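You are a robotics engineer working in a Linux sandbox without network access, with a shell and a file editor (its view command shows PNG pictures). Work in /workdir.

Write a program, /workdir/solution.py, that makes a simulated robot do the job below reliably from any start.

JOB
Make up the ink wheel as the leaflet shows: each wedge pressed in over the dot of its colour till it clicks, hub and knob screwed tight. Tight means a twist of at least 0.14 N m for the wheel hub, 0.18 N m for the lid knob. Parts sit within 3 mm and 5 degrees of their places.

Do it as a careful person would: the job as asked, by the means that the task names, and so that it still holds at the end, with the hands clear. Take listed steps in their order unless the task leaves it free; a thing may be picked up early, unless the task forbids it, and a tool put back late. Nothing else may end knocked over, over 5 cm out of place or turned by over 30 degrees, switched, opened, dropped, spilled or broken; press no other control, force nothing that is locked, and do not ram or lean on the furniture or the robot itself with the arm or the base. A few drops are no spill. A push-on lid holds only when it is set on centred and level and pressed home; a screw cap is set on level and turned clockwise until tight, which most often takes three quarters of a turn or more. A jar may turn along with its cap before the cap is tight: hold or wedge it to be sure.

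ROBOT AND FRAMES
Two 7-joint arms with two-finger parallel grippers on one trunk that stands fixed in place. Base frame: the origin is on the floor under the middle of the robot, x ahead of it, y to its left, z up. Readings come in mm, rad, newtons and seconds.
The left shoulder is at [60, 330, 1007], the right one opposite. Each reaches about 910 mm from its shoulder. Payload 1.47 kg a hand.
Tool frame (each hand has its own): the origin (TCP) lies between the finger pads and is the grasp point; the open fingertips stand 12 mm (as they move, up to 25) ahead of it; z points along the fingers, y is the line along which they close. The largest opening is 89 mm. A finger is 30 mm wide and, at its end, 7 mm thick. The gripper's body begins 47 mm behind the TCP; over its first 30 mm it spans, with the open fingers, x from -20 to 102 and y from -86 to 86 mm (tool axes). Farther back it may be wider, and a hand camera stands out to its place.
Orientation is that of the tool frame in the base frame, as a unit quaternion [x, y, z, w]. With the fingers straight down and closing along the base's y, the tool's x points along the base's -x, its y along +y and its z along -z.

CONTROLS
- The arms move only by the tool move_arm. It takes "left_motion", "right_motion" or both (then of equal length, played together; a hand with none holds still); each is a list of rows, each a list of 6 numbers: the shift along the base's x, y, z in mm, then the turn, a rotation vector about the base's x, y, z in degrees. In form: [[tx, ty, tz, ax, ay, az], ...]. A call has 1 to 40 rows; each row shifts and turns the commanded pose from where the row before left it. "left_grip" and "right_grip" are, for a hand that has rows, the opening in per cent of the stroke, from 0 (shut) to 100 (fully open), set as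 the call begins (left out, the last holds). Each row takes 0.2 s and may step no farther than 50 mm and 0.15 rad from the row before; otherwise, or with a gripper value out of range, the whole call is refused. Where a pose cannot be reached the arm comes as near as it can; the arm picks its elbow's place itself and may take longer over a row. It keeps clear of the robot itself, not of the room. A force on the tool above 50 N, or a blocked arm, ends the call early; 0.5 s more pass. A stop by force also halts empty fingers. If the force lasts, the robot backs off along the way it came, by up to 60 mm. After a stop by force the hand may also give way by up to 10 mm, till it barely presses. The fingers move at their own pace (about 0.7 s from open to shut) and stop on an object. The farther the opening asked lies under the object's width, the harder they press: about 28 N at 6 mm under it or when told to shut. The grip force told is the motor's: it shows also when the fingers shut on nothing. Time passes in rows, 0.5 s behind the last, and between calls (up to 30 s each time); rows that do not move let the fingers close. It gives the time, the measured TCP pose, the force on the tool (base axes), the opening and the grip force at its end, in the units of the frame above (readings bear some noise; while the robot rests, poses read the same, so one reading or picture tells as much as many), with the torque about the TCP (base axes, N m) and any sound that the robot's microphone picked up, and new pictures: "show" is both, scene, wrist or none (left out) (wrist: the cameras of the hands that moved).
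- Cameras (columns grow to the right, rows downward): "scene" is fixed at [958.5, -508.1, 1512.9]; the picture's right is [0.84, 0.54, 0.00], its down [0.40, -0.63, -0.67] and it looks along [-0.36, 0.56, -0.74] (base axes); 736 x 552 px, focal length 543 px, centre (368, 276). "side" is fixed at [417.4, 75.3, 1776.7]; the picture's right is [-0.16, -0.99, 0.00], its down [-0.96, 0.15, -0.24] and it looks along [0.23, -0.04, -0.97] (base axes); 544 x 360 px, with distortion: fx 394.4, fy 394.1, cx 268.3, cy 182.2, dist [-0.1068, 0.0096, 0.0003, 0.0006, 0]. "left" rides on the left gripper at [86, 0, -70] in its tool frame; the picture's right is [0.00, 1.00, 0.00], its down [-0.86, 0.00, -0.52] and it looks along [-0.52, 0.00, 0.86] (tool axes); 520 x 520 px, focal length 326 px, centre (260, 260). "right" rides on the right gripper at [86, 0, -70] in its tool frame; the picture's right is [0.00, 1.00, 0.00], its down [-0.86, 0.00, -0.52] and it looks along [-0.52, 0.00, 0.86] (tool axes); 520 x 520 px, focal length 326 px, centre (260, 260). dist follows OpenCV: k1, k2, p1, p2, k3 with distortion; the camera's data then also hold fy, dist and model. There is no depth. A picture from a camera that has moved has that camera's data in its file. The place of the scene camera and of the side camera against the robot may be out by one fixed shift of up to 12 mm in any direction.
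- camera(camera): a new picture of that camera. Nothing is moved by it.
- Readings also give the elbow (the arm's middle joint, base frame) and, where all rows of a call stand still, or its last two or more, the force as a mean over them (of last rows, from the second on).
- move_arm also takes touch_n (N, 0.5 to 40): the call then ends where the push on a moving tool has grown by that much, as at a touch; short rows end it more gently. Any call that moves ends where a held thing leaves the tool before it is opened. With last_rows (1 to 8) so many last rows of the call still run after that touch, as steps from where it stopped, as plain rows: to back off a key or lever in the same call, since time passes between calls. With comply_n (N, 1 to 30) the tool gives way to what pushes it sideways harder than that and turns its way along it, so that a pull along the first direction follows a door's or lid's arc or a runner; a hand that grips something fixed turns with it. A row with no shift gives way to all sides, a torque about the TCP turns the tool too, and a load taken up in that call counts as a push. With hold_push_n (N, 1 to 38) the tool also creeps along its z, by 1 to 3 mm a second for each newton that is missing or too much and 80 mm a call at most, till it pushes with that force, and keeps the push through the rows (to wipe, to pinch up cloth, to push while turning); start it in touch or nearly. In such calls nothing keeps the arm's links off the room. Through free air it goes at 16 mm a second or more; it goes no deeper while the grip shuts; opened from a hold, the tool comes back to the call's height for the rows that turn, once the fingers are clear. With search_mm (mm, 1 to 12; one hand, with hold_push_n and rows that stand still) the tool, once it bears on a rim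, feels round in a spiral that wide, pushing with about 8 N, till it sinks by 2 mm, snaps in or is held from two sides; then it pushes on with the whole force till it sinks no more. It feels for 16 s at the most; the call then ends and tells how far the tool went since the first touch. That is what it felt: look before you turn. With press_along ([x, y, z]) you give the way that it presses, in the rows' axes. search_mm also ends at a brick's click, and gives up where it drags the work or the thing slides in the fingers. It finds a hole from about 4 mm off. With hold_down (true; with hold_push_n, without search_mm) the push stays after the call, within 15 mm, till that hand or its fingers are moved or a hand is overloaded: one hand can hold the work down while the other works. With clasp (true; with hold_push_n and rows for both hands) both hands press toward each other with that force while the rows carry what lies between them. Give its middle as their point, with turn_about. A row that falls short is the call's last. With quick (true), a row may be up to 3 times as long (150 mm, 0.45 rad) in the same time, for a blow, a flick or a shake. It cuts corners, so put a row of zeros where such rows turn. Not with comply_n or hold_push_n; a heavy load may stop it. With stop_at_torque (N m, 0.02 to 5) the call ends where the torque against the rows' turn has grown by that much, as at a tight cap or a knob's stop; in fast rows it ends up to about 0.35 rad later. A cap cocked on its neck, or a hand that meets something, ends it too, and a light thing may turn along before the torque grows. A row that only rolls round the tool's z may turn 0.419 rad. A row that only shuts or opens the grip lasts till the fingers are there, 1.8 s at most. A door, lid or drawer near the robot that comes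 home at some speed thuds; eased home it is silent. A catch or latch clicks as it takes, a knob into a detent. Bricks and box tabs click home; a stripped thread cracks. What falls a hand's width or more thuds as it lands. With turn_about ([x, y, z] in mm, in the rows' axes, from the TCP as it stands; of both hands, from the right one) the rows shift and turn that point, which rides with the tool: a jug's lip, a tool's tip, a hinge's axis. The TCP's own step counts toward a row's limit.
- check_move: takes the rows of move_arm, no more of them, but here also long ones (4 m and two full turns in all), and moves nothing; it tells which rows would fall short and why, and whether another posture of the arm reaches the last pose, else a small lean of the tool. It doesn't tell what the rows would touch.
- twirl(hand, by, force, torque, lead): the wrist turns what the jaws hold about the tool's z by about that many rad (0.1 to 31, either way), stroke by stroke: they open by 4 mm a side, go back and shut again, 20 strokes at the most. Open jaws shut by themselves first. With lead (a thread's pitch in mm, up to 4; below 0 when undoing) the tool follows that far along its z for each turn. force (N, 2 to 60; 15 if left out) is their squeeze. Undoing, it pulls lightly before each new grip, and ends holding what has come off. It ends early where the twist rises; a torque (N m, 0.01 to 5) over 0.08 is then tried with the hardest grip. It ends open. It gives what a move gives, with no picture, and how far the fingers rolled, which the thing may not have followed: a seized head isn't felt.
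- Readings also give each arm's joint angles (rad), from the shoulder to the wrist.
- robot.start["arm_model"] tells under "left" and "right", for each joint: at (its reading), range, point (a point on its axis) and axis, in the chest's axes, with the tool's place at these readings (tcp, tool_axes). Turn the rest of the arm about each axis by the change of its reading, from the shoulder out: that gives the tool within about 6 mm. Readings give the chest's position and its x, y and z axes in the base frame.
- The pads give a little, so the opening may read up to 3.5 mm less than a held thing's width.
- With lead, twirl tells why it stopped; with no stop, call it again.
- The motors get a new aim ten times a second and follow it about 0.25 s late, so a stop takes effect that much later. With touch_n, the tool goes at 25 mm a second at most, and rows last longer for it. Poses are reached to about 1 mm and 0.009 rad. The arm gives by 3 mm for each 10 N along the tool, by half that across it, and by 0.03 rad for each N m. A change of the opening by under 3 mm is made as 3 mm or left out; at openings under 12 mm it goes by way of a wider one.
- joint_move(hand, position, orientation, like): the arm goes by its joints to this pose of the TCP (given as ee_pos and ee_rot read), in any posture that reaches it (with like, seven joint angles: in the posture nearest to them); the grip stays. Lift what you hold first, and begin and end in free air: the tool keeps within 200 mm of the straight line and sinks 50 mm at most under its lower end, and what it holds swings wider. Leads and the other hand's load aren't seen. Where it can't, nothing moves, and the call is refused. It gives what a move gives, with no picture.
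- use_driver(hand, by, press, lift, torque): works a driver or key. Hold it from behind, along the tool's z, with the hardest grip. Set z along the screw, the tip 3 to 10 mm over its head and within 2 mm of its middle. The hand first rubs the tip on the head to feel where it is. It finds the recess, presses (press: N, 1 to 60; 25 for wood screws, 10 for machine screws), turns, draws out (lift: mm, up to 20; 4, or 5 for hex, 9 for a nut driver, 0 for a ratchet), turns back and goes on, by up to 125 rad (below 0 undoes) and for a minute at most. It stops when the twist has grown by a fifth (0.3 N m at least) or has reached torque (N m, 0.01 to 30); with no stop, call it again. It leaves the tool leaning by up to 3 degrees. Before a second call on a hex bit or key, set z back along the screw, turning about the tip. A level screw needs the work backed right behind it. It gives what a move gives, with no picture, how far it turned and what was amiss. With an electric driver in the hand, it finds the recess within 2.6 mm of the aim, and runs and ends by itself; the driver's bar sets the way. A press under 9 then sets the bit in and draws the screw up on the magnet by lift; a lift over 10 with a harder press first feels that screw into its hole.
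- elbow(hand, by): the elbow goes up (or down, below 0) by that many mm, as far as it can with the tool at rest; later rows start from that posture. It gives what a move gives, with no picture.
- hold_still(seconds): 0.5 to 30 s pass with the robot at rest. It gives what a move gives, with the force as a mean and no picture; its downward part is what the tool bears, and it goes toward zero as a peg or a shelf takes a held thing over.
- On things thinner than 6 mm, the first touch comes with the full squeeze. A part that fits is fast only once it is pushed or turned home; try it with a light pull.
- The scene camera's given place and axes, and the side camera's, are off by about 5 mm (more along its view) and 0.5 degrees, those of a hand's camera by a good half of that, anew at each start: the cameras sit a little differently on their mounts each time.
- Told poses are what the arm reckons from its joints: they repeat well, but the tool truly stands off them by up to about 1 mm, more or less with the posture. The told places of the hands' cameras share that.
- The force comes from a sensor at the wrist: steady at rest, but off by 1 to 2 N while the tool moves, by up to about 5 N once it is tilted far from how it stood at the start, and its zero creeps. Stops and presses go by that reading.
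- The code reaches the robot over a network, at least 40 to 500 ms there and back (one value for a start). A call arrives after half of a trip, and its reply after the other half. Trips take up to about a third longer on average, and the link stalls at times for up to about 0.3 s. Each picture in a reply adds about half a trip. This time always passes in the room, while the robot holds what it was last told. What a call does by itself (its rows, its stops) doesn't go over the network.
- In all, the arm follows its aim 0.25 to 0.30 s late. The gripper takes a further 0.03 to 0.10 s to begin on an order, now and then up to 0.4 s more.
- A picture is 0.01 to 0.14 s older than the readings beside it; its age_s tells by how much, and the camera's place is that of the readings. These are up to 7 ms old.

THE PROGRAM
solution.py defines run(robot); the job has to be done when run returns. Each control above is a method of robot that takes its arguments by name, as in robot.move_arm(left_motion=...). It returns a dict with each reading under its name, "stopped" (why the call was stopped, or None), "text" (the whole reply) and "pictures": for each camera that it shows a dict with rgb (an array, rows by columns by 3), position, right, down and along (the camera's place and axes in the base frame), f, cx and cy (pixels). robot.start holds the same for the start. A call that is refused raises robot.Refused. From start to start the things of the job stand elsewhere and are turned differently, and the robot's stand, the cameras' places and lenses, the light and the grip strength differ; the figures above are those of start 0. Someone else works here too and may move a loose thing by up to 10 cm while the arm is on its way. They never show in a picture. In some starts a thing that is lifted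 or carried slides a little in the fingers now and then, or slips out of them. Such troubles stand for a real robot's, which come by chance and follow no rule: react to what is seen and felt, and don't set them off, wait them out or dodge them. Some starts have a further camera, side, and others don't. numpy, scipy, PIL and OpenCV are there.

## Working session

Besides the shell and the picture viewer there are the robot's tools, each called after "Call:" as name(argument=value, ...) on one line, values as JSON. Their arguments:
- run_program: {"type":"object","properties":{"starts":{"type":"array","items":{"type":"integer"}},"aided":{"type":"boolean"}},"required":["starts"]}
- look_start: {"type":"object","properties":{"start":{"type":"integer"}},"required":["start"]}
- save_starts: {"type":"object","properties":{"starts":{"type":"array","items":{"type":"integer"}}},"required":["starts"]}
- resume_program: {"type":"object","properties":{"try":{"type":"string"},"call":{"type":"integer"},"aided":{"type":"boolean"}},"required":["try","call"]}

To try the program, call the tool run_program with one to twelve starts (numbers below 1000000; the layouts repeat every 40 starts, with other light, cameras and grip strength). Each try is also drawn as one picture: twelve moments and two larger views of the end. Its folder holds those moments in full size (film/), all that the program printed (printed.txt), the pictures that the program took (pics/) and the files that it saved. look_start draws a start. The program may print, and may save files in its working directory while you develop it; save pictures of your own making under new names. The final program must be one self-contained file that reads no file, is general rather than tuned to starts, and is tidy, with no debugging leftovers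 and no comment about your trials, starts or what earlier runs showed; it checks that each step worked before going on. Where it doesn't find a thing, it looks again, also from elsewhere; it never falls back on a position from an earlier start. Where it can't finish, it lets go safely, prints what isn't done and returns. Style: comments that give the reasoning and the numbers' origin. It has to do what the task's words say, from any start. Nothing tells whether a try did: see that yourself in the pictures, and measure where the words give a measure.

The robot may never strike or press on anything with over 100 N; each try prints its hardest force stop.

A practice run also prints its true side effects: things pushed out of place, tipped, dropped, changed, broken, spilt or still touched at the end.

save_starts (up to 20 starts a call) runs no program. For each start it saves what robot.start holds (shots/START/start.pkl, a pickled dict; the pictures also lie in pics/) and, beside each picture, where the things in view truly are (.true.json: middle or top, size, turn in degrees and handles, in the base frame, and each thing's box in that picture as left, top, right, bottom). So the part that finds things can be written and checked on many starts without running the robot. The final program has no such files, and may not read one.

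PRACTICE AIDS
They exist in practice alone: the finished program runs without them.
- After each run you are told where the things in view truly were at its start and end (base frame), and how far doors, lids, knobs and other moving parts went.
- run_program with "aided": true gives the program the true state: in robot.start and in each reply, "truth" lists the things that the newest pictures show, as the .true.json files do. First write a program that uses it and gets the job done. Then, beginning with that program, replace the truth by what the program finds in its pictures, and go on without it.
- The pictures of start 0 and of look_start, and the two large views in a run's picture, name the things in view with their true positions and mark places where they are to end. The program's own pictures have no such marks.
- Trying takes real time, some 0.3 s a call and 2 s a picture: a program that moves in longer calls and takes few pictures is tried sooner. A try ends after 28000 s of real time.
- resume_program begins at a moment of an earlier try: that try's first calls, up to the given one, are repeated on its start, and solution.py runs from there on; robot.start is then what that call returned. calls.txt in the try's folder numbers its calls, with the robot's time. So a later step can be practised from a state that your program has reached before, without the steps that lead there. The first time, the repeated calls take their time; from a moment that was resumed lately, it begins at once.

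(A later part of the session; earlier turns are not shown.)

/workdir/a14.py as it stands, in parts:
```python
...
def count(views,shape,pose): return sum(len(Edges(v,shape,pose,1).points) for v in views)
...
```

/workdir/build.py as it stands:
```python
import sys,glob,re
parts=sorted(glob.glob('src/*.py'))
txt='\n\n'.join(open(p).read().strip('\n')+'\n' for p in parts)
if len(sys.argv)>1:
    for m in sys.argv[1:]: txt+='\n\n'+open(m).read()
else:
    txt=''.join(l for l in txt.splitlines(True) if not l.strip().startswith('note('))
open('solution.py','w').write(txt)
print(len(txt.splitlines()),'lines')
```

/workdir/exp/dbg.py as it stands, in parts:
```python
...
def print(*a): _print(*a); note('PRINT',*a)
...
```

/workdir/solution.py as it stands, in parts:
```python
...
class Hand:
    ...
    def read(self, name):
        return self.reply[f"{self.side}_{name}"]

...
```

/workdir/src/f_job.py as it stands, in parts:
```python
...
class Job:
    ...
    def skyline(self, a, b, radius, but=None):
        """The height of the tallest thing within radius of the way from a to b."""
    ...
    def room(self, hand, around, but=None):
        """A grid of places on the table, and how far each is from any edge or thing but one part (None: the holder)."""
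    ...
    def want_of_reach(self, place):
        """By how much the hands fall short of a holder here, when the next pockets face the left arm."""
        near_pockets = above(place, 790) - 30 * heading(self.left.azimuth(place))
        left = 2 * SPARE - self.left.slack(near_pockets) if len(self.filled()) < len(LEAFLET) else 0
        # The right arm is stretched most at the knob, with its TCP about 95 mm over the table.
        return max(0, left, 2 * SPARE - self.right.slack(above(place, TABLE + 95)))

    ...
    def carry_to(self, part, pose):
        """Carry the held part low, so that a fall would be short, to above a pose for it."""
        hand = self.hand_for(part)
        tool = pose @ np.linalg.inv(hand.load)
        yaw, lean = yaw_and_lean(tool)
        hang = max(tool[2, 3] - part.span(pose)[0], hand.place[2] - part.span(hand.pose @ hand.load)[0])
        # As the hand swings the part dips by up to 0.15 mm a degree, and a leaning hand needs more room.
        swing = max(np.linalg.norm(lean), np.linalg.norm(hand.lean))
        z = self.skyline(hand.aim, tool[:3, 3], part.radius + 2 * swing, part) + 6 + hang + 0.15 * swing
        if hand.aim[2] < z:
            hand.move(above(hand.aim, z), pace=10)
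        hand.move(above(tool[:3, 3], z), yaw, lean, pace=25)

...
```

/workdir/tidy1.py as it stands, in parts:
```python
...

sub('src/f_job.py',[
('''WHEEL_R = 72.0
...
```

```bash
cd /workdir && python3 - <<'E'
p='src/f_job.py'
t=open(p).read()
old='''        # As the hand swings the part dips by up to 0.15 mm a degree, and a leaning hand needs more room.
        swing = max(np.linalg.norm(lean), np.linalg.norm(hand.lean))
        z = self.skyline(hand.aim, tool[:3, 3], part.radius + 2 * swing, part) + 6 + hang + 0.15 * swing
'''
new='''        # Its rim has to clear everything even if it slides in the fingers, by 6 mm and 8 degrees.
        sag = 6 + part.radius * np.sin(np.radians(8))
        # As the hand swings the part dips by up to 0.15 mm a degree, and a leaning hand needs more room.
        swing = max(np.linalg.norm(lean), np.linalg.norm(hand.lean))
        z = self.skyline(hand.aim, tool[:3, 3], part.radius + 2 * swing, part) + hang + sag + 0.15 * swing
'''
assert t.count(old)==1
t=t.replace(old,new)
old='''        # The right arm is stretched most at the knob, with its TCP about 95 mm over the table.
'''
new='''        # The right arm's highest exact work is on the knob, with its TCP about 95 mm over the table.
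'''
assert t.count(old)==1
t=t.replace(old,new)
open(p,'w').write(t)
E
python3 build.py && diff final_v1.py solution.py; python3 -c "import solution" && cp solution.py final_v2.py && md5sum solution.py
```

```text
1612 lines
1084c1084
<         # The right arm is stretched most at the knob, with its TCP about 95 mm over the table.
---
>         # The right arm's highest exact work is on the knob, with its TCP about 95 mm over the table.
1262a1263,1264
>         # Its rim has to clear everything even if it slides in the fingers, by 6 mm and 8 degrees.
>         sag = 6 + part.radius * np.sin(np.radians(8))
1265c1267
<         z = self.skyline(hand.aim, tool[:3, 3], part.radius + 2 * swing, part) + 6 + hang + 0.15 * swing
---
>         z = self.skyline(hand.aim, tool[:3, 3], part.radius + 2 * swing, part) + hang + sag + 0.15 * swing
df6b139fa9b6a2a00400ae460fd25ac6  solution.py
```

Call:
run_program(starts=[107,116,121,126,132,144,148,150,153,165,171,187])

```text
start 107: the program ran to its end; ended at 1315 s after 642 calls; force stops 0; side effects: none; picture: runs/035_start107/film.png
truly, at the start (base frame, mm): round pad holder middle [656.0, -45.0, 759.0], turned -72.0 degrees; ink wedge middle [640.0, 311.0, 765.0], turned -91.0 degrees; ink wedge middle [733.0, 284.0, 765.0], turned -46.0 degrees; ink wedge middle [637.0, 152.0, 765.0], turned -45.0 degrees; ink wedge middle [723.0, 405.0, 765.0], turned 29.0 degrees; ink wedge middle [641.0, 464.0, 760.0], turned -123.0 degrees; ink wedge middle [617.0, 235.0, 765.0], turned -94.0 degrees; ink wedge middle [715.0, 344.0, 765.0], turned -31.0 degrees; ink wedge middle [633.0, 378.0, 765.0], turned 14.0 degrees; ink wedge middle [764.0, 163.0, 765.0], turned 129.0 degrees; wheel lid middle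 [615.0, -388.0, 773.0], turned -55.0 degrees; wheel hub middle [655.0, -209.0, 781.0], turned -71.0 degrees; lid knob middle [561.0, -202.0, 764.0], turned 177.0 degrees; lid tray middle [630.0, -346.0, 755.0], turned -89.0 degrees; ink wedge tray middle [684.0, 286.0, 755.0], turned -86.0 degrees
truly, at the end (base frame, mm): round pad holder middle [662.0, -46.0, 759.0], turned -89.0 degrees; ink wedge middle [705.0, -45.0, 765.0], turned -89.0 degrees; ink wedge middle [700.0, -78.0, 765.0], turned -89.0 degrees; ink wedge middle [674.0, -89.0, 765.0], turned -89.0 degrees; ink wedge middle [635.0, -87.0, 765.0], turned -89.0 degrees; ink wedge middle [620.0, -68.0, 765.0], turned -89.0 degrees; ink wedge middle [619.0, -26.0, 765.0], turned -89.0 degrees; ink wedge middle [634.0, -6.0, 765.0], turned -89.0 degrees; ink wedge middle [672.0, -2.0, 765.0], turned -89.0 degrees; ink wedge middle [699.0, -12.0, 765.0], turned -89.0 degrees; wheel lid middle [661.0, -46.0, 783.0], turned -9.0 degrees; wheel hub middle [662.0, -46.0, 786.0], turned -61.0 degrees; lid knob middle [662.0, -46.0, 810.0], turned -173.0 degrees; lid tray middle [630.0, -346.0, 755.0], turned -89.0 degrees; ink wedge tray middle [684.0, 286.0, 755.0], turned -86.0 degrees
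The ink wheel is made up.

start 116: the program ran to its end; ended at 1430 s after 656 calls; force stops 0; side effects: none; picture: runs/035_start116/film.png
truly, at the start (base frame, mm): round pad holder middle [691.0, -43.0, 759.0], turned -72.0 degrees; ink wedge middle [610.0, 269.0, 765.0], turned -96.0 degrees; ink wedge middle [700.0, 234.0, 765.0], turned -51.0 degrees; ink wedge middle [570.0, 103.0, 765.0], turned 24.0 degrees; ink wedge middle [702.0, 355.0, 765.0], turned 24.0 degrees; ink wedge middle [695.0, 116.0, 765.0], turned 69.0 degrees; ink wedge middle [604.0, 210.0, 765.0], turned -66.0 degrees; ink wedge middle [689.0, 294.0, 765.0], turned -36.0 degrees; ink wedge middle [600.0, 365.0, 765.0], turned 102.0 degrees; ink wedge middle [686.0, 172.0, 765.0], turned 54.0 degrees; wheel lid middle [636.0, -405.0, 773.0], turned 125.0 degrees; wheel hub middle [651.0, -212.0, 781.0], turned -115.0 degrees; lid knob middle [557.0, -240.0, 764.0], turned -52.0 degrees; ink wedge tray middle [652.0, 240.0, 755.0], turned -91.0 degrees; lid tray middle [653.0, -337.0, 755.0], turned -84.0 degrees
truly, at the end (base frame, mm): round pad holder middle [685.0, -36.0, 759.0], turned -103.0 degrees; ink wedge middle [727.0, -46.0, 765.0], turned -103.0 degrees; ink wedge middle [714.0, -76.0, 765.0], turned -103.0 degrees; ink wedge middle [686.0, -81.0, 765.0], turned -102.0 degrees; ink wedge middle [649.0, -70.0, 765.0], turned -102.0 degrees; ink wedge middle [639.0, -47.0, 765.0], turned -102.0 degrees; ink wedge middle [648.0, -6.0, 765.0], turned -103.0 degrees; ink wedge middle [667.0, 10.0, 765.0], turned -103.0 degrees; ink wedge middle [705.0, 4.0, 765.0], turned -103.0 degrees; ink wedge middle [729.0, -12.0, 765.0], turned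 -103.0 degrees; wheel lid middle [686.0, -36.0, 783.0], turned 154.0 degrees; wheel hub middle [685.0, -36.0, 786.0], turned -123.0 degrees; lid knob middle [685.0, -36.0, 810.0], turned -57.0 degrees; lid tray middle [653.0, -337.0, 755.0], turned -84.0 degrees; ink wedge tray middle [652.0, 240.0, 755.0], turned -91.0 degrees
The ink wheel is made up.

start 121: the program ran to its end; ended at 1156 s after 545 calls; force stops 0; side effects: none; picture: runs/035_start121/film.png
truly, at the start (base frame, mm): round pad holder middle [615.0, -38.0, 759.0], turned -96.0 degrees; ink wedge middle [551.0, 262.0, 765.0], turned -100.0 degrees; ink wedge middle [638.0, 221.0, 765.0], turned -55.0 degrees; ink wedge middle [541.0, 137.0, 765.0], turned -10.0 degrees; ink wedge middle [648.0, 341.0, 765.0], turned 20.0 degrees; ink wedge middle [626.0, 104.0, 765.0], turned 65.0 degrees; ink wedge middle [541.0, 203.0, 765.0], turned -70.0 degrees; ink wedge middle [630.0, 282.0, 765.0], turned -40.0 degrees; ink wedge middle [555.0, 328.0, 765.0], turned 5.0 degrees; ink wedge middle [619.0, 159.0, 765.0], turned 50.0 degrees; wheel lid middle [613.0, -343.0, 773.0], turned -89.0 degrees; wheel hub middle [656.0, -219.0, 781.0], turned -59.0 degrees; lid knob middle [582.0, -166.0, 764.0], turned 79.0 degrees; lid tray middle [612.0, -308.0, 755.0], turned -89.0 degrees; ink wedge tray middle [590.0, 230.0, 755.0], turned -95.0 degrees
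truly, at the end (base frame, mm): round pad holder middle [611.0, -28.0, 759.0], turned -137.0 degrees; ink wedge middle [641.0, -59.0, 765.0], turned -137.0 degrees; ink wedge middle [613.0, -78.0, 765.0], turned -137.0 degrees; ink wedge middle [587.0, -65.0, 765.0], turned -137.0 degrees; ink wedge middle [563.0, -35.0, 765.0], turned -137.0 degrees; ink wedge middle [567.0, -11.0, 765.0], turned -137.0 degrees; ink wedge middle [598.0, 18.0, 765.0], turned -137.0 degrees; ink wedge middle [622.0, 20.0, 765.0], turned -137.0 degrees; ink wedge middle [651.0, -6.0, 765.0], turned -137.0 degrees; ink wedge middle [661.0, -33.0, 765.0], turned -137.0 degrees; wheel lid middle [611.0, -27.0, 783.0], turned -34.0 degrees; wheel hub middle [611.0, -28.0, 786.0], turned -21.0 degrees; lid knob middle [611.0, -28.0, 810.0], turned 99.0 degrees; lid tray middle [612.0, -308.0, 755.0], turned -89.0 degrees; ink wedge tray middle [590.0, 230.0, 755.0], turned -95.0 degrees
The ink wheel is made up.

start 126: the program ran to its end; ended at 1172 s after 597 calls; force stops 0; side effects: none; picture: runs/035_start126/film.png
truly, at the start (base frame, mm): round pad holder middle [638.0, -8.0, 759.0], turned 85.0 degrees; ink wedge middle [568.0, 319.0, 765.0], turned -103.0 degrees; ink wedge middle [653.0, 273.0, 765.0], turned -58.0 degrees; ink wedge middle [551.0, 196.0, 765.0], turned -13.0 degrees; ink wedge middle [670.0, 393.0, 765.0], turned 17.0 degrees; ink wedge middle [634.0, 157.0, 765.0], turned 62.0 degrees; ink wedge middle [555.0, 262.0, 765.0], turned -73.0 degrees; ink wedge middle [649.0, 335.0, 765.0], turned -43.0 degrees; ink wedge middle [553.0, 398.0, 765.0], turned -80.0 degrees; ink wedge middle [631.0, 213.0, 765.0], turned 47.0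 degrees; wheel lid middle [579.0, -327.0, 773.0], turned 164.0 degrees; wheel hub middle [629.0, -180.0, 781.0], turned -93.0 degrees; lid knob middle [550.0, -194.0, 764.0], turned -82.0 degrees; ink wedge tray middle [606.0, 285.0, 755.0], turned -98.0 degrees; lid tray middle [602.0, -295.0, 755.0], turned -91.0 degrees
truly, at the end (base frame, mm): round pad holder middle [643.0, -10.0, 759.0], turned -83.0 degrees; ink wedge middle [686.0, -5.0, 765.0], turned -83.0 degrees; ink wedge middle [684.0, -38.0, 765.0], turned -83.0 degrees; ink wedge middle [659.0, -52.0, 765.0], turned -83.0 degrees; ink wedge middle [621.0, -54.0, 765.0], turned -83.0 degrees; ink wedge middle [603.0, -36.0, 765.0], turned -84.0 degrees; ink wedge middle [598.0, 6.0, 765.0], turned -83.0 degrees; ink wedge middle [611.0, 27.0, 765.0], turned -83.0 degrees; ink wedge middle [649.0, 35.0, 765.0], turned -83.0 degrees; ink wedge middle [677.0, 27.0, 765.0], turned -84.0 degrees; wheel lid middle [643.0, -10.0, 783.0], turned -154.0 degrees; wheel hub middle [643.0, -10.0, 786.0], turned -81.0 degrees; lid knob middle [643.0, -10.0, 810.0], turned -70.0 degrees; lid tray middle [602.0, -295.0, 755.0], turned -91.0 degrees; ink wedge tray middle [606.0, 285.0, 755.0], turned -98.0 degrees; rocker blotter middle [780.0, -415.0, 778.0], turned -84.0 degrees
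The ink wheel is made up.

start 132: the program ran to its end; ended at 1287 s after 653 calls; force stops 0; side effects: none; picture: runs/035_start132/film.png
truly, at the start (base frame, mm): round pad holder middle [633.0, -32.0, 759.0], turned -74.0 degrees; ink wedge middle [482.0, 300.0, 765.0], turned -95.0 degrees; ink wedge middle [572.0, 267.0, 765.0], turned -50.0 degrees; ink wedge middle [483.0, 175.0, 765.0], turned -5.0 degrees; ink wedge middle [571.0, 388.0, 765.0], turned 25.0 degrees; ink wedge middle [570.0, 149.0, 765.0], turned 70.0 degrees; ink wedge middle [477.0, 241.0, 765.0], turned -65.0 degrees; ink wedge middle [559.0, 327.0, 765.0], turned -35.0 degrees; ink wedge middle [492.0, 400.0, 765.0], turned -85.0 degrees; ink wedge middle [559.0, 204.0, 765.0], turned 55.0 degrees; wheel lid middle [534.0, -405.0, 773.0], turned 179.0 degrees; wheel hub middle [608.0, -214.0, 781.0], turned -48.0 degrees; lid knob middle [520.0, -264.0, 764.0], turned 62.0 degrees; ink wedge tray middle [524.0, 272.0, 755.0], turned -90.0 degrees; lid tray middle [561.0, -346.0, 755.0], turned -94.0 degrees
truly, at the end (base frame, mm): round pad holder middle [641.0, -26.0, 759.0], turned -90.0 degrees; ink wedge middle [684.0, -26.0, 765.0], turned -90.0 degrees; ink wedge middle [678.0, -59.0, 765.0], turned -90.0 degrees; ink wedge middle [652.0, -70.0, 765.0], turned -89.0 degrees; ink wedge middle [613.0, -67.0, 765.0], turned -90.0 degrees; ink wedge middle [598.0, -48.0, 765.0], turned -90.0 degrees; ink wedge middle [598.0, -5.0, 765.0], turned -89.0 degrees; ink wedge middle [613.0, 14.0, 765.0], turned -90.0 degrees; ink wedge middle [651.0, 17.0, 765.0], turned -90.0 degrees; ink wedge middle [678.0, 7.0, 765.0], turned -89.0 degrees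; wheel lid middle [641.0, -26.0, 783.0], turned -139.0 degrees; wheel hub middle [641.0, -26.0, 786.0], turned -39.0 degrees; lid knob middle [641.0, -26.0, 810.0], turned 78.0 degrees; lid tray middle [561.0, -346.0, 755.0], turned -94.0 degrees; ink wedge tray middle [524.0, 272.0, 755.0], turned -90.0 degrees; rocker blotter middle [730.0, -465.0, 778.0], turned -84.0 degrees
The ink wheel is made up.

start 144: the program ran to its end; ended at 1174 s after 571 calls; force stops 0; side effects: none; picture: runs/035_start144/film.png
truly, at the start (base frame, mm): round pad holder middle [551.0, 76.0, 759.0], turned -100.0 degrees; ink wedge middle [483.0, 404.0, 765.0], turned 9.0 degrees; ink wedge middle [611.0, 378.0, 765.0], turned -38.0 degrees; ink wedge middle [541.0, 238.0, 765.0], turned 12.0 degrees; ink wedge middle [585.0, 496.0, 765.0], turned 37.0 degrees; ink wedge middle [633.0, 262.0, 765.0], turned 82.0 degrees; ink wedge middle [522.0, 333.0, 765.0], turned -53.0 degrees; ink wedge middle [586.0, 434.0, 765.0], turned -23.0 degrees; ink wedge middle [487.0, 492.0, 765.0], turned -15.0 degrees; ink wedge middle [610.0, 314.0, 765.0], turned 67.0 degrees; wheel lid middle [555.0, -303.0, 773.0], turned 37.0 degrees; wheel hub middle [564.0, -104.0, 781.0], turned -170.0 degrees; lid knob middle [464.0, -117.0, 764.0], turned -105.0 degrees; ink wedge tray middle [562.0, 373.0, 755.0], turned -78.0 degrees; lid tray middle [537.0, -235.0, 755.0], turned -96.0 degrees
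truly, at the end (base frame, mm): round pad holder middle [556.0, 81.0, 759.0], turned -164.0 degrees; ink wedge middle [568.0, 40.0, 765.0], turned -164.0 degrees; ink wedge middle [535.0, 36.0, 765.0], turned -164.0 degrees; ink wedge middle [517.0, 59.0, 765.0], turned -164.0 degrees; ink wedge middle [510.0, 96.0, 765.0], turned -164.0 degrees; ink wedge middle [524.0, 116.0, 765.0], turned -164.0 degrees; ink wedge middle [565.0, 128.0, 765.0], turned -164.0 degrees; ink wedge middle [588.0, 119.0, 765.0], turned -164.0 degrees; ink wedge middle [601.0, 83.0, 765.0], turned -164.0 degrees; ink wedge middle [598.0, 54.0, 765.0], turned -164.0 degrees; wheel lid middle [556.0, 81.0, 783.0], turned 88.0 degrees; wheel hub middle [556.0, 81.0, 786.0], turned -158.0 degrees; lid knob middle [556.0, 81.0, 810.0], turned -96.0 degrees; ink wedge tray middle [562.0, 373.0, 755.0], turned -78.0 degrees; lid tray middle [538.0, -234.0, 755.0], turned -96.0 degrees; rocker blotter middle [730.0, -365.0, 778.0], turned -84.0 degrees
The ink wheel is made up.

start 148: the program ran to its end; ended at 1412 s after 715 calls; force stops 0; side effects: none; picture: runs/035_start148/film.png
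truly, at the start (base frame, mm): round pad holder middle [697.0, -146.0, 759.0], turned 167.0 degrees; ink wedge middle [631.0, 181.0, 765.0], turned -101.0 degrees; ink wedge middle [718.0, 138.0, 765.0], turned -56.0 degrees; ink wedge middle [579.0, 21.0, 765.0], turned -9.0 degrees; ink wedge middle [729.0, 259.0, 765.0], turned 19.0 degrees; ink wedge middle [703.0, 22.0, 765.0], turned 64.0 degrees; ink wedge middle [584.0, 89.0, 765.0], turned 14.0 degrees; ink wedge middle [711.0, 200.0, 765.0], turned -41.0 degrees; ink wedge middle [611.0, 253.0, 765.0], turned -151.0 degrees; ink wedge middle [698.0, 78.0, 765.0], turned 49.0 degrees; wheel lid middle [654.0, -403.0, 773.0], turned -5.0 degrees; wheel hub middle [674.0, -281.0, 781.0], turned -62.0 degrees; lid knob middle [582.0, -277.0, 764.0], turned -20.0 degrees; lid tray middle [659.0, -418.0, 755.0], turned -89.0 degrees
truly, at the end (base frame, mm): round pad holder middle [649.0, -96.0, 759.0], turned -153.0 degrees; ink wedge middle [668.0, -135.0, 765.0], turned -153.0 degrees; ink wedge middle [636.0, -144.0, 765.0], turned -153.0 degrees; ink wedge middle [615.0, -125.0, 765.0], turned -154.0 degrees; ink wedge middle [600.0, -90.0, 765.0], turned -153.0 degrees; ink wedge middle [611.0, -67.0, 765.0], turned -153.0 degrees; ink wedge middle [649.0, -48.0, 765.0], turned -154.0 degrees; ink wedge middle [673.0, -53.0, 765.0], turned -153.0 degrees; ink wedge middle [693.0, -86.0, 765.0], turned -153.0 degrees; ink wedge middle [695.0, -115.0, 765.0], turned -154.0 degrees; wheel lid middle [649.0, -97.0, 783.0], turned 6.0 degrees; wheel hub middle [649.0, -96.0, 786.0], turned -111.0 degrees; lid knob middle [649.0, -96.0, 810.0], turned -39.0 degrees; lid tray middle [659.0, -418.0, 755.0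], turned -89.0 degrees; ink wedge tray middle [670.0, 149.0, 755.0], turned -96.0 degrees
The ink wheel is made up.

start 150: the program ran to its end; ended at 1514 s after 695 calls; force stops 0; side effects: none; picture: runs/035_start150/film.png
truly, at the start (base frame, mm): round pad holder middle [639.0, -73.0, 759.0], turned -103.0 degrees; ink wedge middle [507.0, 316.0, 765.0], turned 116.0 degrees; ink wedge middle [624.0, 263.0, 765.0], turned -53.0 degrees; ink wedge middle [530.0, 177.0, 765.0], turned -8.0 degrees; ink wedge middle [630.0, 384.0, 765.0], turned 22.0 degrees; ink wedge middle [642.0, 128.0, 765.0], turned -85.0 degrees; ink wedge middle [527.0, 243.0, 765.0], turned -68.0 degrees; ink wedge middle [614.0, 324.0, 765.0], turned -38.0 degrees; ink wedge middle [496.0, 409.0, 765.0], turned 120.0 degrees; ink wedge middle [607.0, 201.0, 765.0], turned 52.0 degrees; wheel lid middle [537.0, -444.0, 773.0], turned -35.0 degrees; wheel hub middle [597.0, -269.0, 781.0], turned -32.0 degrees; lid knob middle [463.0, -271.0, 764.0], turned -147.0 degrees; ink wedge tray middle [575.0, 271.0, 755.0], turned -93.0 degrees; lid tray middle [524.0, -362.0, 755.0], turned -91.0 degrees
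truly, at the end (base frame, mm): round pad holder middle [642.0, -64.0, 759.0], turned -90.0 degrees; ink wedge middle [685.0, -65.0, 765.0], turned -90.0 degrees; ink wedge middle [679.0, -98.0, 765.0], turned -90.0 degrees; ink wedge middle [652.0, -108.0, 765.0], turned -90.0 degrees; ink wedge middle [614.0, -105.0, 765.0], turned -90.0 degrees; ink wedge middle [599.0, -85.0, 765.0], turned -90.0 degrees; ink wedge middle [599.0, -43.0, 765.0], turned -91.0 degrees; ink wedge middle [615.0, -23.0, 765.0], turned -90.0 degrees; ink wedge middle [653.0, -21.0, 765.0], turned -90.0 degrees; ink wedge middle [679.0, -32.0, 765.0], turned -90.0 degrees; wheel lid middle [642.0, -64.0, 783.0], turned 56.0 degrees; wheel hub middle [642.0, -64.0, 786.0], turned -20.0 degrees; lid knob middle [642.0, -64.0, 810.0], turned -141.0 degrees; lid tray middle [524.0, -362.0, 755.0], turned -91.0 degrees; ink wedge tray middle [575.0, 271.0, 755.0], turned -93.0 degrees; rocker blotter middle [730.0, -465.0, 778.0], turned -84.0 degrees
truly, parts that move: seal press die slides from 0 (shut) to 4 (open) mm: -0 at the start, -0 to -0 on the way, -0 at the end
orange wedge: the fingers did not close on it
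lid: the fingers landed on something
The ink wheel is made up.

start 153: the program ran to its end; ended at 1222 s after 576 calls; force stops 0; side effects: none; picture: runs/035_start153/film.png
truly, at the start (base frame, mm): round pad holder middle [697.0, 51.0, 759.0], turned -99.0 degrees; ink wedge middle [652.0, 401.0, 765.0], turned -101.0 degrees; ink wedge middle [738.0, 358.0, 765.0], turned -56.0 degrees; ink wedge middle [639.0, 276.0, 765.0], turned -11.0 degrees; ink wedge middle [750.0, 478.0, 765.0], turned 19.0 degrees; ink wedge middle [723.0, 241.0, 765.0], turned 64.0 degrees; ink wedge middle [640.0, 342.0, 765.0], turned -71.0 degrees; ink wedge middle [732.0, 419.0, 765.0], turned -41.0 degrees; ink wedge middle [657.0, 467.0, 765.0], turned 4.0 degrees; ink wedge middle [718.0, 297.0, 765.0], turned 49.0 degrees; wheel lid middle [710.0, -311.0, 773.0], turned -115.0 degrees; wheel hub middle [739.0, -122.0, 781.0], turned 23.0 degrees; lid knob middle [665.0, -171.0, 764.0], turned -100.0 degrees
truly, at the end (base frame, mm): round pad holder middle [655.0, 43.0, 759.0], turned -160.0 degrees; ink wedge middle [669.0, 2.0, 765.0], turned -161.0 degrees; ink wedge middle [636.0, -4.0, 765.0], turned -161.0 degrees; ink wedge middle [618.0, 18.0, 765.0], turned -160.0 degrees; ink wedge middle [607.0, 55.0, 765.0], turned -160.0 degrees; ink wedge middle [621.0, 76.0, 765.0], turned -161.0 degrees; ink wedge middle [661.0, 90.0, 765.0], turned -161.0 degrees; ink wedge middle [684.0, 82.0, 765.0], turned -161.0 degrees; ink wedge middle [700.0, 47.0, 765.0], turned -160.0 degrees; ink wedge middle [699.0, 18.0, 765.0], turned -160.0 degrees; wheel lid middle [655.0, 43.0, 783.0], turned -69.0 degrees; wheel hub middle [655.0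, 43.0, 786.0], turned 37.0 degrees; lid knob middle [655.0, 43.0, 810.0], turned -81.0 degrees; ink wedge tray middle [690.0, 368.0, 755.0], turned -96.0 degrees; lid tray middle [692.0, -254.0, 755.0], turned -88.0 degrees
brown wedge: the fingers did not close on it
The ink wheel is made up.

start 165: the program ran to its end; ended at 1529 s after 721 calls; force stops 0; side effects: none; picture: runs/035_start165/film.png
truly, at the start (base frame, mm): round pad holder middle [677.0, -5.0, 759.0], turned -116.0 degrees; ink wedge middle [604.0, 340.0, 765.0], turned -1.0 degrees; ink wedge middle [712.0, 289.0, 765.0], turned -50.0 degrees; ink wedge middle [617.0, 170.0, 765.0], turned -69.0 degrees; ink wedge middle [711.0, 410.0, 765.0], turned 25.0 degrees; ink wedge middle [709.0, 171.0, 765.0], turned 70.0 degrees; ink wedge middle [616.0, 263.0, 765.0], turned -65.0 degrees; ink wedge middle [699.0, 349.0, 765.0], turned -35.0 degrees; ink wedge middle [607.0, 430.0, 765.0], turned 137.0 degrees; ink wedge middle [698.0, 226.0, 765.0], turned 55.0 degrees; wheel lid middle [619.0, -362.0, 773.0], turned -100.0 degrees; wheel hub middle [692.0, -210.0, 781.0], turned -92.0 degrees; lid knob middle [629.0, -199.0, 764.0], turned 174.0 degrees; lid tray middle [647.0, -319.0, 755.0], turned -92.0 degrees; ink wedge tray middle [663.0, 294.0, 755.0], turned -90.0 degrees
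truly, at the end (base frame, mm): round pad holder middle [677.0, -9.0, 759.0], turned -82.0 degrees; ink wedge middle [720.0, -3.0, 765.0], turned -82.0 degrees; ink wedge middle [719.0, -36.0, 765.0], turned -82.0 degrees; ink wedge middle [694.0, -50.0, 765.0], turned -83.0 degrees; ink wedge middle [656.0, -53.0, 765.0], turned -82.0 degrees; ink wedge middle [638.0, -36.0, 765.0], turned -82.0 degrees; ink wedge middle [632.0, 6.0, 765.0], turned -82.0 degrees; ink wedge middle [644.0, 28.0, 765.0], turned -82.0 degrees; ink wedge middle [682.0, 36.0, 765.0], turned -81.0 degrees; ink wedge middle [710.0, 29.0, 765.0], turned -82.0 degrees; wheel lid middle [678.0, -8.0, 783.0], turned -55.0 degrees; wheel hub middle [677.0, -9.0, 786.0], turned -78.0 degrees; lid knob middle [677.0, -9.0, 810.0], turned -172.0 degrees; lid tray middle [647.0, -319.0, 755.0], turned -92.0 degrees; ink wedge tray middle [663.0, 294.0, 755.0], turned -90.0 degrees
green wedge: it slipped out of the fingers
green wedge: it slipped out of the fingers
The ink wheel is made up.

start 171: the program ran to its end; ended at 1819 s after 803 calls; force stops 0; side effects: none; picture: runs/035_start171/film.png
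truly, at the start (base frame, mm): round pad holder middle [731.0, -104.0, 759.0], turned 106.0 degrees; ink wedge middle [676.0, 243.0, 765.0], turned -98.0 degrees; ink wedge middle [765.0, 205.0, 765.0], turned -53.0 degrees; ink wedge middle [677.0, 71.0, 765.0], turned 139.0 degrees; ink wedge middle [770.0, 327.0, 765.0], turned 22.0 degrees; ink wedge middle [747.0, 67.0, 765.0], turned -26.0 degrees; ink wedge middle [660.0, 157.0, 765.0], turned 139.0 degrees; ink wedge middle [755.0, 266.0, 765.0], turned -38.0 degrees; ink wedge middle [678.0, 310.0, 765.0], turned 7.0 degrees; ink wedge middle [749.0, 144.0, 765.0], turned 52.0 degrees; wheel lid middle [682.0, -463.0, 773.0], turned 158.0 degrees; wheel hub middle [744.0, -271.0, 781.0], turned -88.0 degrees; lid knob middle [691.0, -312.0, 764.0], turned 67.0 degrees
truly, at the end (base frame, mm): round pad holder middle [665.0, -62.0, 759.0], turned -77.0 degrees; ink wedge middle [707.0, -52.0, 765.0], turned -77.0 degrees; ink wedge middle [709.0, -85.0, 765.0], turned -77.0 degrees; ink wedge middle [686.0, -102.0, 765.0], turned -77.0 degrees; ink wedge middle [648.0, -108.0, 765.0], turned -77.0 degrees; ink wedge middle [628.0, -92.0, 765.0], turned -77.0 degrees; ink wedge middle [619.0, -51.0, 765.0], turned -77.0 degrees; ink wedge middle [629.0, -28.0, 765.0], turned -77.0 degrees; ink wedge middle [666.0, -17.0, 765.0], turned -76.0 degrees; ink wedge middle [694.0, -21.0, 765.0], turned -77.0 degrees; wheel lid middle [666.0, -62.0, 783.0], turned -145.0 degrees; wheel hub middle [665.0, -62.0, 786.0], turned -63.0 degrees; lid knob middle [665.0, -62.0, 810.0], turned 96.0 degrees; lid tray middle [706.0, -382.0, 755.0], turned -88.0 degrees; ink wedge tray middle [717.0, 213.0, 755.0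], turned -93.0 degrees
lid: the holder is not where it was
lid: the fingers landed on something
lid: the fingers landed on something
lid: the fingers landed on something
lid: the fingers landed on something
The ink wheel is made up.

start 187: the program ran to its end; ended at 1828 s after 785 calls; force stops 0; side effects: none; picture: runs/035_start187/film.png
truly, at the start (base frame, mm): round pad holder middle [656.0, -45.0, 759.0], turned -72.0 degrees; ink wedge middle [640.0, 311.0, 765.0], turned -91.0 degrees; ink wedge middle [733.0, 284.0, 765.0], turned -46.0 degrees; ink wedge middle [637.0, 152.0, 765.0], turned -45.0 degrees; ink wedge middle [723.0, 405.0, 765.0], turned 29.0 degrees; ink wedge middle [641.0, 464.0, 760.0], turned -123.0 degrees; ink wedge middle [617.0, 235.0, 765.0], turned -94.0 degrees; ink wedge middle [715.0, 344.0, 765.0], turned -31.0 degrees; ink wedge middle [633.0, 378.0, 765.0], turned 14.0 degrees; ink wedge middle [764.0, 163.0, 765.0], turned 129.0 degrees; wheel lid middle [615.0, -388.0, 773.0], turned -55.0 degrees; wheel hub middle [655.0, -209.0, 781.0], turned -71.0 degrees; lid knob middle [561.0, -202.0, 764.0], turned 177.0 degrees; lid tray middle [630.0, -346.0, 755.0], turned -89.0 degrees; ink wedge tray middle [684.0, 286.0, 755.0], turned -86.0 degrees
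truly, at the end (base frame, mm): round pad holder middle [662.0, -36.0, 759.0], turned -82.0 degrees; ink wedge middle [705.0, -30.0, 765.0], turned -82.0 degrees; ink wedge middle [704.0, -63.0, 765.0], turned -83.0 degrees; ink wedge middle [679.0, -77.0, 765.0], turned -82.0 degrees; ink wedge middle [641.0, -80.0, 765.0], turned -82.0 degrees; ink wedge middle [623.0, -62.0, 765.0], turned -82.0 degrees; ink wedge middle [617.0, -20.0, 765.0], turned -83.0 degrees; ink wedge middle [630.0, 1.0, 765.0], turned -82.0 degrees; ink wedge middle [667.0, 9.0, 765.0], turned -82.0 degrees; ink wedge middle [695.0, 2.0, 765.0], turned -82.0 degrees; wheel lid middle [663.0, -36.0, 783.0], turned -6.0 degrees; wheel hub middle [662.0, -36.0, 786.0], turned -12.0 degrees; lid knob middle [662.0, -36.0, 810.0], turned -172.0 degrees; lid tray middle [630.0, -346.0, 755.0], turned -89.0 degrees; ink wedge tray middle [684.0, 286.0, 755.0], turned -86.0 degrees
teal wedge: it slipped out of the fingers
green wedge: it slipped out of the fingers
wheel hub: it slipped out of the fingers
The ink wheel is made up.
```

```bash
cd /workdir; ls runs/035_start171; ls runs/035_start171/pics | tail -70 | tr '\n' ' '; sed -n 1,3p runs/035_start171/calls.txt | cut -c1-400; wc -l runs/035_start171/calls.txt
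```

```text
calls.txt
film
film.png
pics
printed.txt
solution.py
603_right.json 603_right.png 605_right.json 605_right.png 619_right.json 619_right.png 621_right.json 621_right.png 624_right.json 624_right.png 627_right.json 627_right.png 629_right.json 629_right.png 631_right.json 631_right.png 640_right.json 640_right.png 643_right.json 643_right.png 646_right.json 646_right.png 648_right.json 648_right.png 650_right.json 650_right.png 652_right.json 652_right.png 661_right.json 661_right.png 663_right.json 663_right.png 665_right.json 665_right.png 667_right.json 667_right.png 669_right.json 669_right.png 671_right.json 671_right.png 681_right.json 681_right.png 683_right.json 683_right.png 685_right.json 685_right.png 687_right.json 687_right.png 689_right.json 689_right.png 691_right.json 691_right.png 693_right.json 693_right.png 695_right.json 695_right.png 709_right.json 709_right.png 712_right.json 712_right.png 724_right.json 724_right.png 742_right.json 742_right.png 744_right.json 744_right.png 756_right.json 756_right.png 768_right.json 768_right.png 1 0.9 s move_arm
2 6.3 s move_arm
3 12.1 s move_arm
803 runs/035_start171/calls.txt
```

View /workdir/runs/035_start171/film.png

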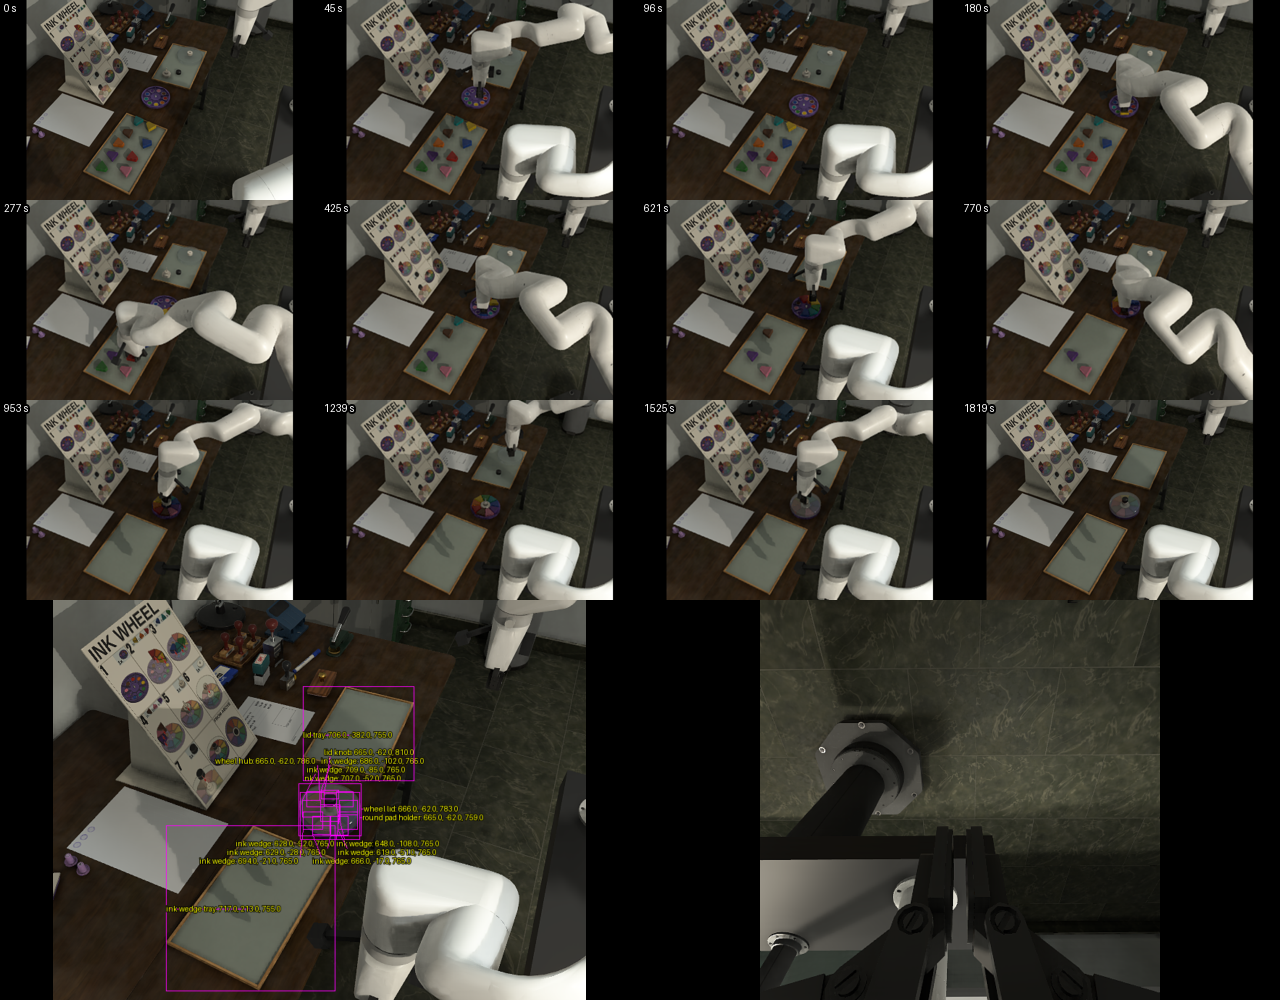

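```bash
cd /workdir && python3 - <<'E'
import cv2,glob,json,numpy as np,os
fs=sorted(glob.glob('runs/035_start171/pics/*_right.png'))
fs=[f for f in fs if 560<=int(os.path.basename(f)[:3])<=725]
ims=[]
for f in fs:
    im=cv2.imread(f); j=json.load(open(f[:-4]+'.json'))
    print(os.path.basename(f), np.round(j.get('position'),0))
    im=np.clip(255*(im/255.)**0.7,0,255).astype(np.uint8)
    im=cv2.resize(im,(220,220),interpolation=cv2.INTER_AREA)
    cv2.putText(im,os.path.basename(f)[:3],(3,15),0,0.5,(0,255,255),1)
    ims.append(im)
while len(ims)%7: ims.append(np.zeros_like(ims[0]))
cv2.imwrite('v/l171.png',np.vstack([np.hstack(ims[i:i+7]) for i in range(0,len(ims),7)]))
E
```

```text
572_right.png [ 678. -505.  929.]
574_right.png [ 691. -421.  929.]
582_right.png [574. -56. 946.]
595_right.png [6.850e+02 1.000e+00 1.089e+03]
597_right.png [ 672. -501.  930.]
599_right.png [ 690. -422.  930.]
601_right.png [ 656. -365.  930.]
603_right.png [ 780. -485.  929.]
605_right.png [ 617. -542.  930.]
619_right.png [716. -40. 930.]
621_right.png [ 690. -421.  929.]
624_right.png [ 675. -503.  928.]
627_right.png [ 619. -541.  929.]
629_right.png [ 781. -482.  929.]
631_right.png [ 658. -363.  929.]
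640_right.png [718. -40. 929.]
643_right.png [ 673. -503.  929.]
646_right.png [ 692. -424.  929.]
648_right.png [ 656. -364.  930.]
650_right.png [ 780. -483.  930.]
652_right.png [ 618. -542.  930.]
661_right.png [715. -40. 929.]
663_right.png [ 690. -422.  929.]
665_right.png [ 673. -501.  929.]
667_right.png [ 618. -539.  929.]
669_right.png [ 780. -481.  929.]
671_right.png [ 655. -362.  929.]
681_right.png [716. -38. 929.]
683_right.png [ 690. -421.  929.]
685_right.png [ 674. -502.  930.]
687_right.png [ 619. -541.  930.]
689_right.png [ 780. -481.  929.]
691_right.png [ 655. -363.  930.]
693_right.png [ 687. -501. 1090.]
695_right.png [ 686. -420. 1090.]
709_right.png [ 712. -404.  931.]
712_right.png [ 699. -485.  931.]
724_right.png [578. -52. 948.]
```

View /workdir/v/l171.png

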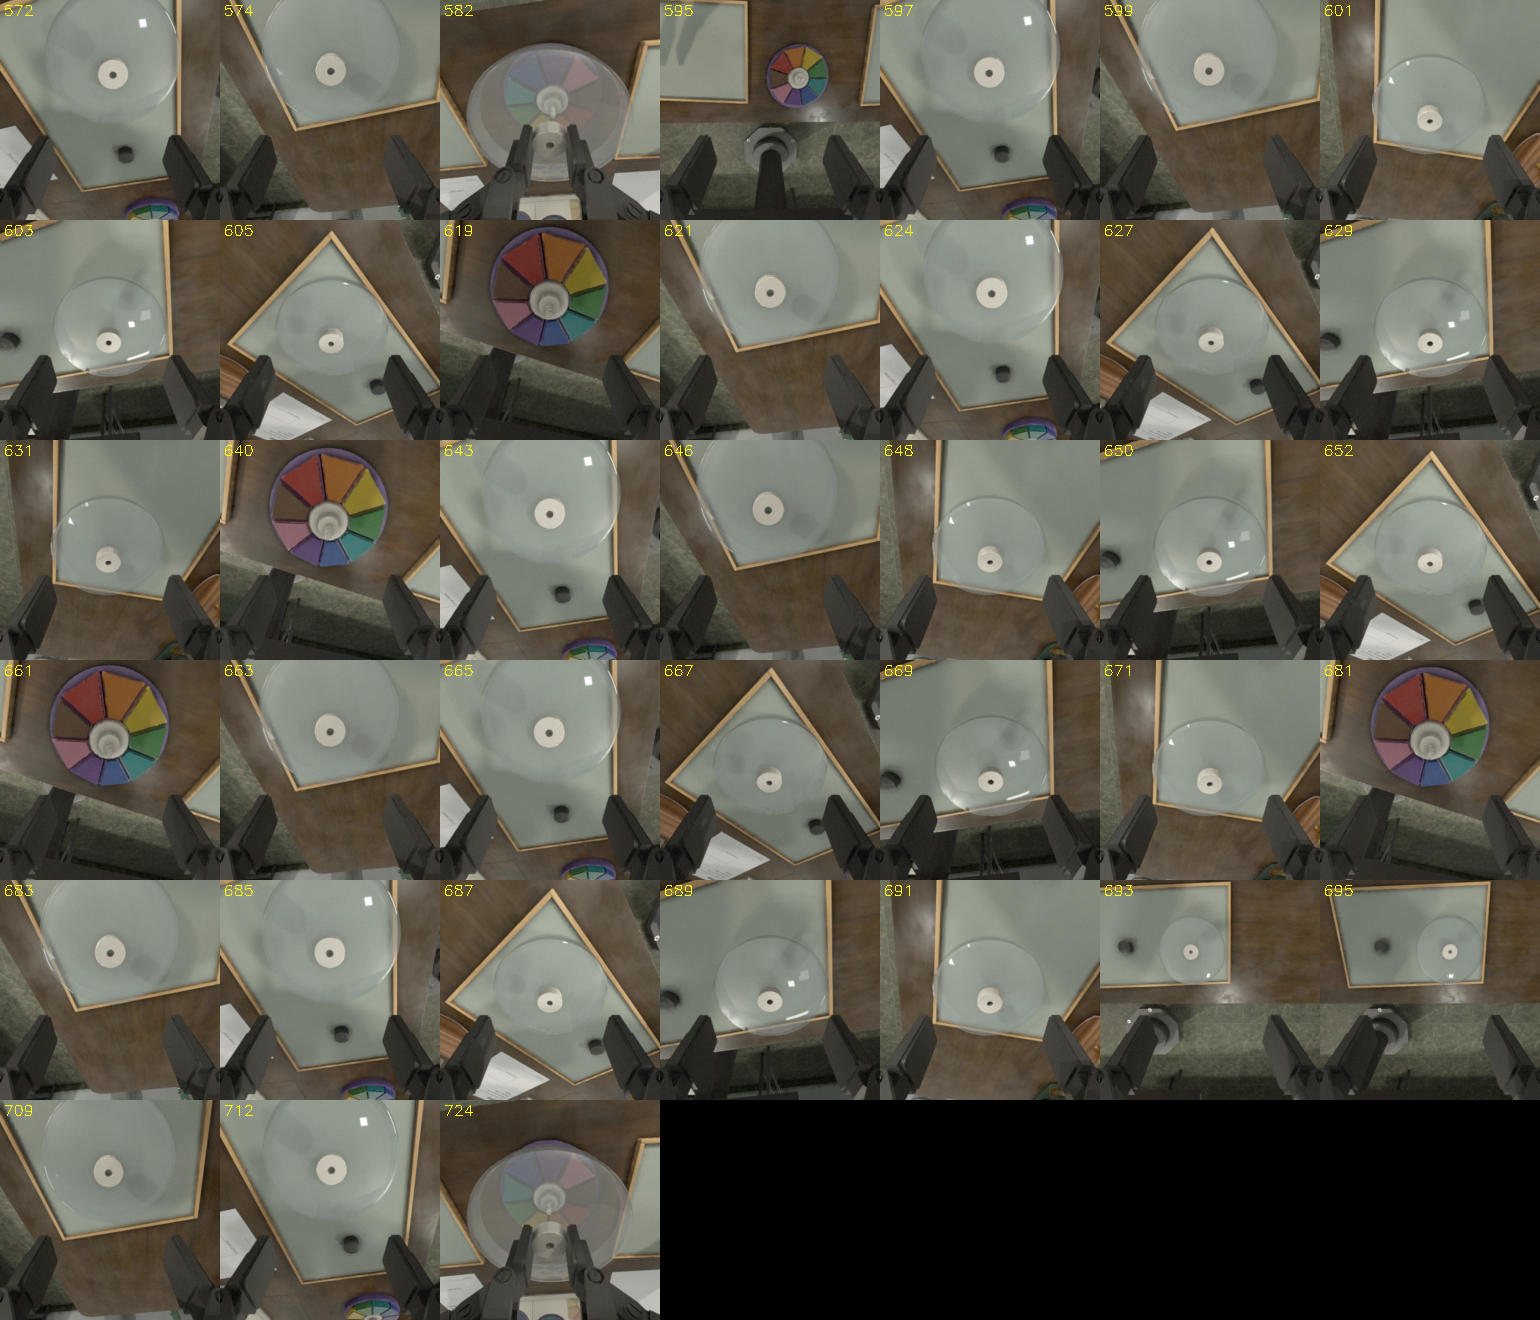

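```bash
cd /workdir && ls src; cat src/b*.py | head -230
```

```text
a_geom.py
b_shapes.py
c_vision.py
d_parts.py
e_hand.py
f_job.py
# The parts' shapes. All sizes are measured in close pictures; heights count from a part's own foot.

POCKET_R = 43.0     # a seated wedge's middle, from the holder's axis
POCKET_Z = 4.6      # the pockets' floor
DOT_R = 47.0        # the dots' middles, from the holder's axis
STUD_TOP = 18.6     # the threaded stud that takes the hub
WEDGE_TOP = 20.0
WEDGE_WIDTH = 38.0  # across its two parallel faces


def circle(radius, centre=(0, 0), sides=24):
    return centre + radius * heading(np.arange(sides) * 360 / sides)[:, :2]


def trapezium(inset=0.0):
    """A wedge's outline; x points to its broad end and its flanks slope by 20 degrees."""
    x = WEDGE_WIDTH / 2 - inset
    narrow, broad = 14.0 - inset / np.cos(np.radians(20)) + np.tan(np.radians(20)) * np.array([-x, x])
    return np.array([[-x, -narrow], [x, -broad], [x, broad], [-x, narrow]])


class Shape:
    """A part as the cameras see it: points along its edges, and convex solids that hide edges."""

    def __init__(self, points=(), tangents=(), solids=()):
        self.points = np.reshape(points, (-1, 3))
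        self.tangents = np.reshape(tangents, (-1, 3))
        self.solids = list(solids)

    def __add__(self, other):
        return Shape(np.r_[self.points, other.points], np.r_[self.tangents, other.tangents],
                     self.solids + other.solids)

    def at(self, pose):
        return Shape(carry(pose, self.points), self.tangents @ pose[:3, :3].T,
                     [planes @ np.linalg.inv(pose) for planes in self.solids])

    def hides(self, points, eye):
        """Which of the lines of sight from these points to the eye pass through a solid."""
        hidden = np.zeros(len(points), bool)
        for planes in self.solids:
            height = points @ planes[:, :3].T + planes[:, 3]
            slope = (eye - points) @ planes[:, :3].T
            crossing = -height / np.where(np.abs(slope) < 1e-9, 1e-9, slope)
            enters = np.where(slope < 0, crossing, 0).max(1).clip(0)
            hidden |= enters < np.where(slope >= 0, crossing, 1).min(1)
        return hidden


def line(a, b, spacing=2.5):
    a, b = np.array(a, float), np.array(b, float)
    length = np.linalg.norm(b - a)
    count = max(1, int(length / spacing))
    share = (np.arange(count)[:, None] + 1) / (count + 1)
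    return Shape(a + share * (b - a), np.tile((b - a) / length, (count, 1)))


def polygon(outline, z):
    return sum((line([*a, z], [*b, z]) for a, b in zip(outline, np.roll(outline, -1, 0))), Shape())


def ring(radius, z, centre=(0, 0), count=24):
    angles = np.arange(count) * 360 / count
    return Shape([*centre, z] + radius * heading(angles), heading(angles + 90))


def solid(outline, low, high):
    """An upright prism, 0.15 mm undersize so that it doesn't hide the edges on its near side."""
    outline = np.array(outline, float)
    normals = (np.roll(outline, -1, 0) - outline)[:, ::-1] * [1, -1]
    normals /= np.linalg.norm(normals, axis=1, keepdims=True)
    planes = np.c_[normals, np.zeros(len(outline)), -(normals * outline).sum(1)]
    return Shape(solids=[np.r_[planes, [[0, 0, 1, -high], [0, 0, -1, low]]] + [0, 0, 0, 0.15]])


def box(x, y, z):
    (a, b), (c, d) = sorted(x), sorted(y)
    return solid([[a, c], [b, c], [b, d], [a, d]], *z)


def drum(radius, low, high, count=36):
    return ring(radius, high, count=count) + solid(circle(radius), low, high)


def pocket(index):
    """Where the wedge of this index sits, in the holder's frame: red is on x, the rest clockwise."""
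    return frame(POCKET_R * heading(-40.0 * index) + [0, 0, POCKET_Z], -40.0 * index)


def wedge_shape():
    """The body, and the ink pad on it."""
    body, pad = trapezium(), trapezium(0.9)
    shape = polygon(pad, WEDGE_TOP) + polygon(body, 17) + polygon(body, 0.5)
    shape += solid(body, 0.5, 17) + solid(pad, 16, WEDGE_TOP)
    return sum((line([*corner, 1], [*corner, 17]) for corner in trapezium(0.1)), shape)


def holder_shape(filled=()):
    """The rim, the stud on its plateau, nine pockets with dot and divider, and the wedges of these indices."""
    shape = ring(70, 12.2, count=72) + drum(3, 8, STUD_TOP, 12)
    shape += solid(circle(25, sides=9), 0, 8.3).at(frame(yaw=20))
    for index in range(9):
        sector = (line([62.4, -21, 12.2], [62.4, 21, 12.2], 4) + line([23.5, -7, 8.3], [23.5, 7, 8.3])
                  + ring(9.5, 4.6, (DOT_R, 0), 18) + ring(11, 4.6, (DOT_R, 0), 18)
                  + box((62.4, 66), (-23, 23), (0, 12.2)))
        divider = box((25, 66), (-1.1, 1.1), (0, 10.3))
        for y in (-1.1, 1.1):
            divider += line([27, y, 10.3], [64, y, 10.3], 4)
        shape += (sector + divider.at(frame(yaw=20))).at(frame(yaw=-40 * index))
    return sum((WEDGE.at(pocket(index)) for index in filled), shape)


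def fingers_shape(gap):
    """The fingers and their links in the tool's frame, as far as they stand in the camera's way."""
    shape, tip = Shape(), tip_length(gap)
    for side in (1, -1):
        inner = side * (gap / 2 - 0.5)
        shape += box((-10, 10), (inner, inner + side * 9), (0, tip + 1))
        shape += box((-16, 16), (inner, inner + side * 16), (-50, tip - 6))
        shape += box((-20, 20), (inner, inner + side * 45), (-50, tip - 35))
    return shape


WEDGE = wedge_shape()
# The hub is a disc, a shoulder and a pin; the lid a white boss with a hole, on a clear plate with a skirt.
HUB = (drum(22.5, 0.6, 14.5) + ring(22.5, 0.6, count=36) + ring(3.5, 0.6, count=10) + drum(11.05, 14, 27.6, 24)
       + ring(2, 52.5, count=8) + solid(circle(3), 27, 51))
LID = drum(14.7, 23, 35) + ring(14.7, 23) + ring(3.75, 35, count=16) + ring(72, 20, count=36)
LID_PLATE = solid(circle(72), 0, 23)  # clear, so it is in the fingers' way but not in the camera's
KNOB = drum(13.6, 0, 14.3) + ring(13.6, 0, count=36) + ring(3, 0, count=10)
```

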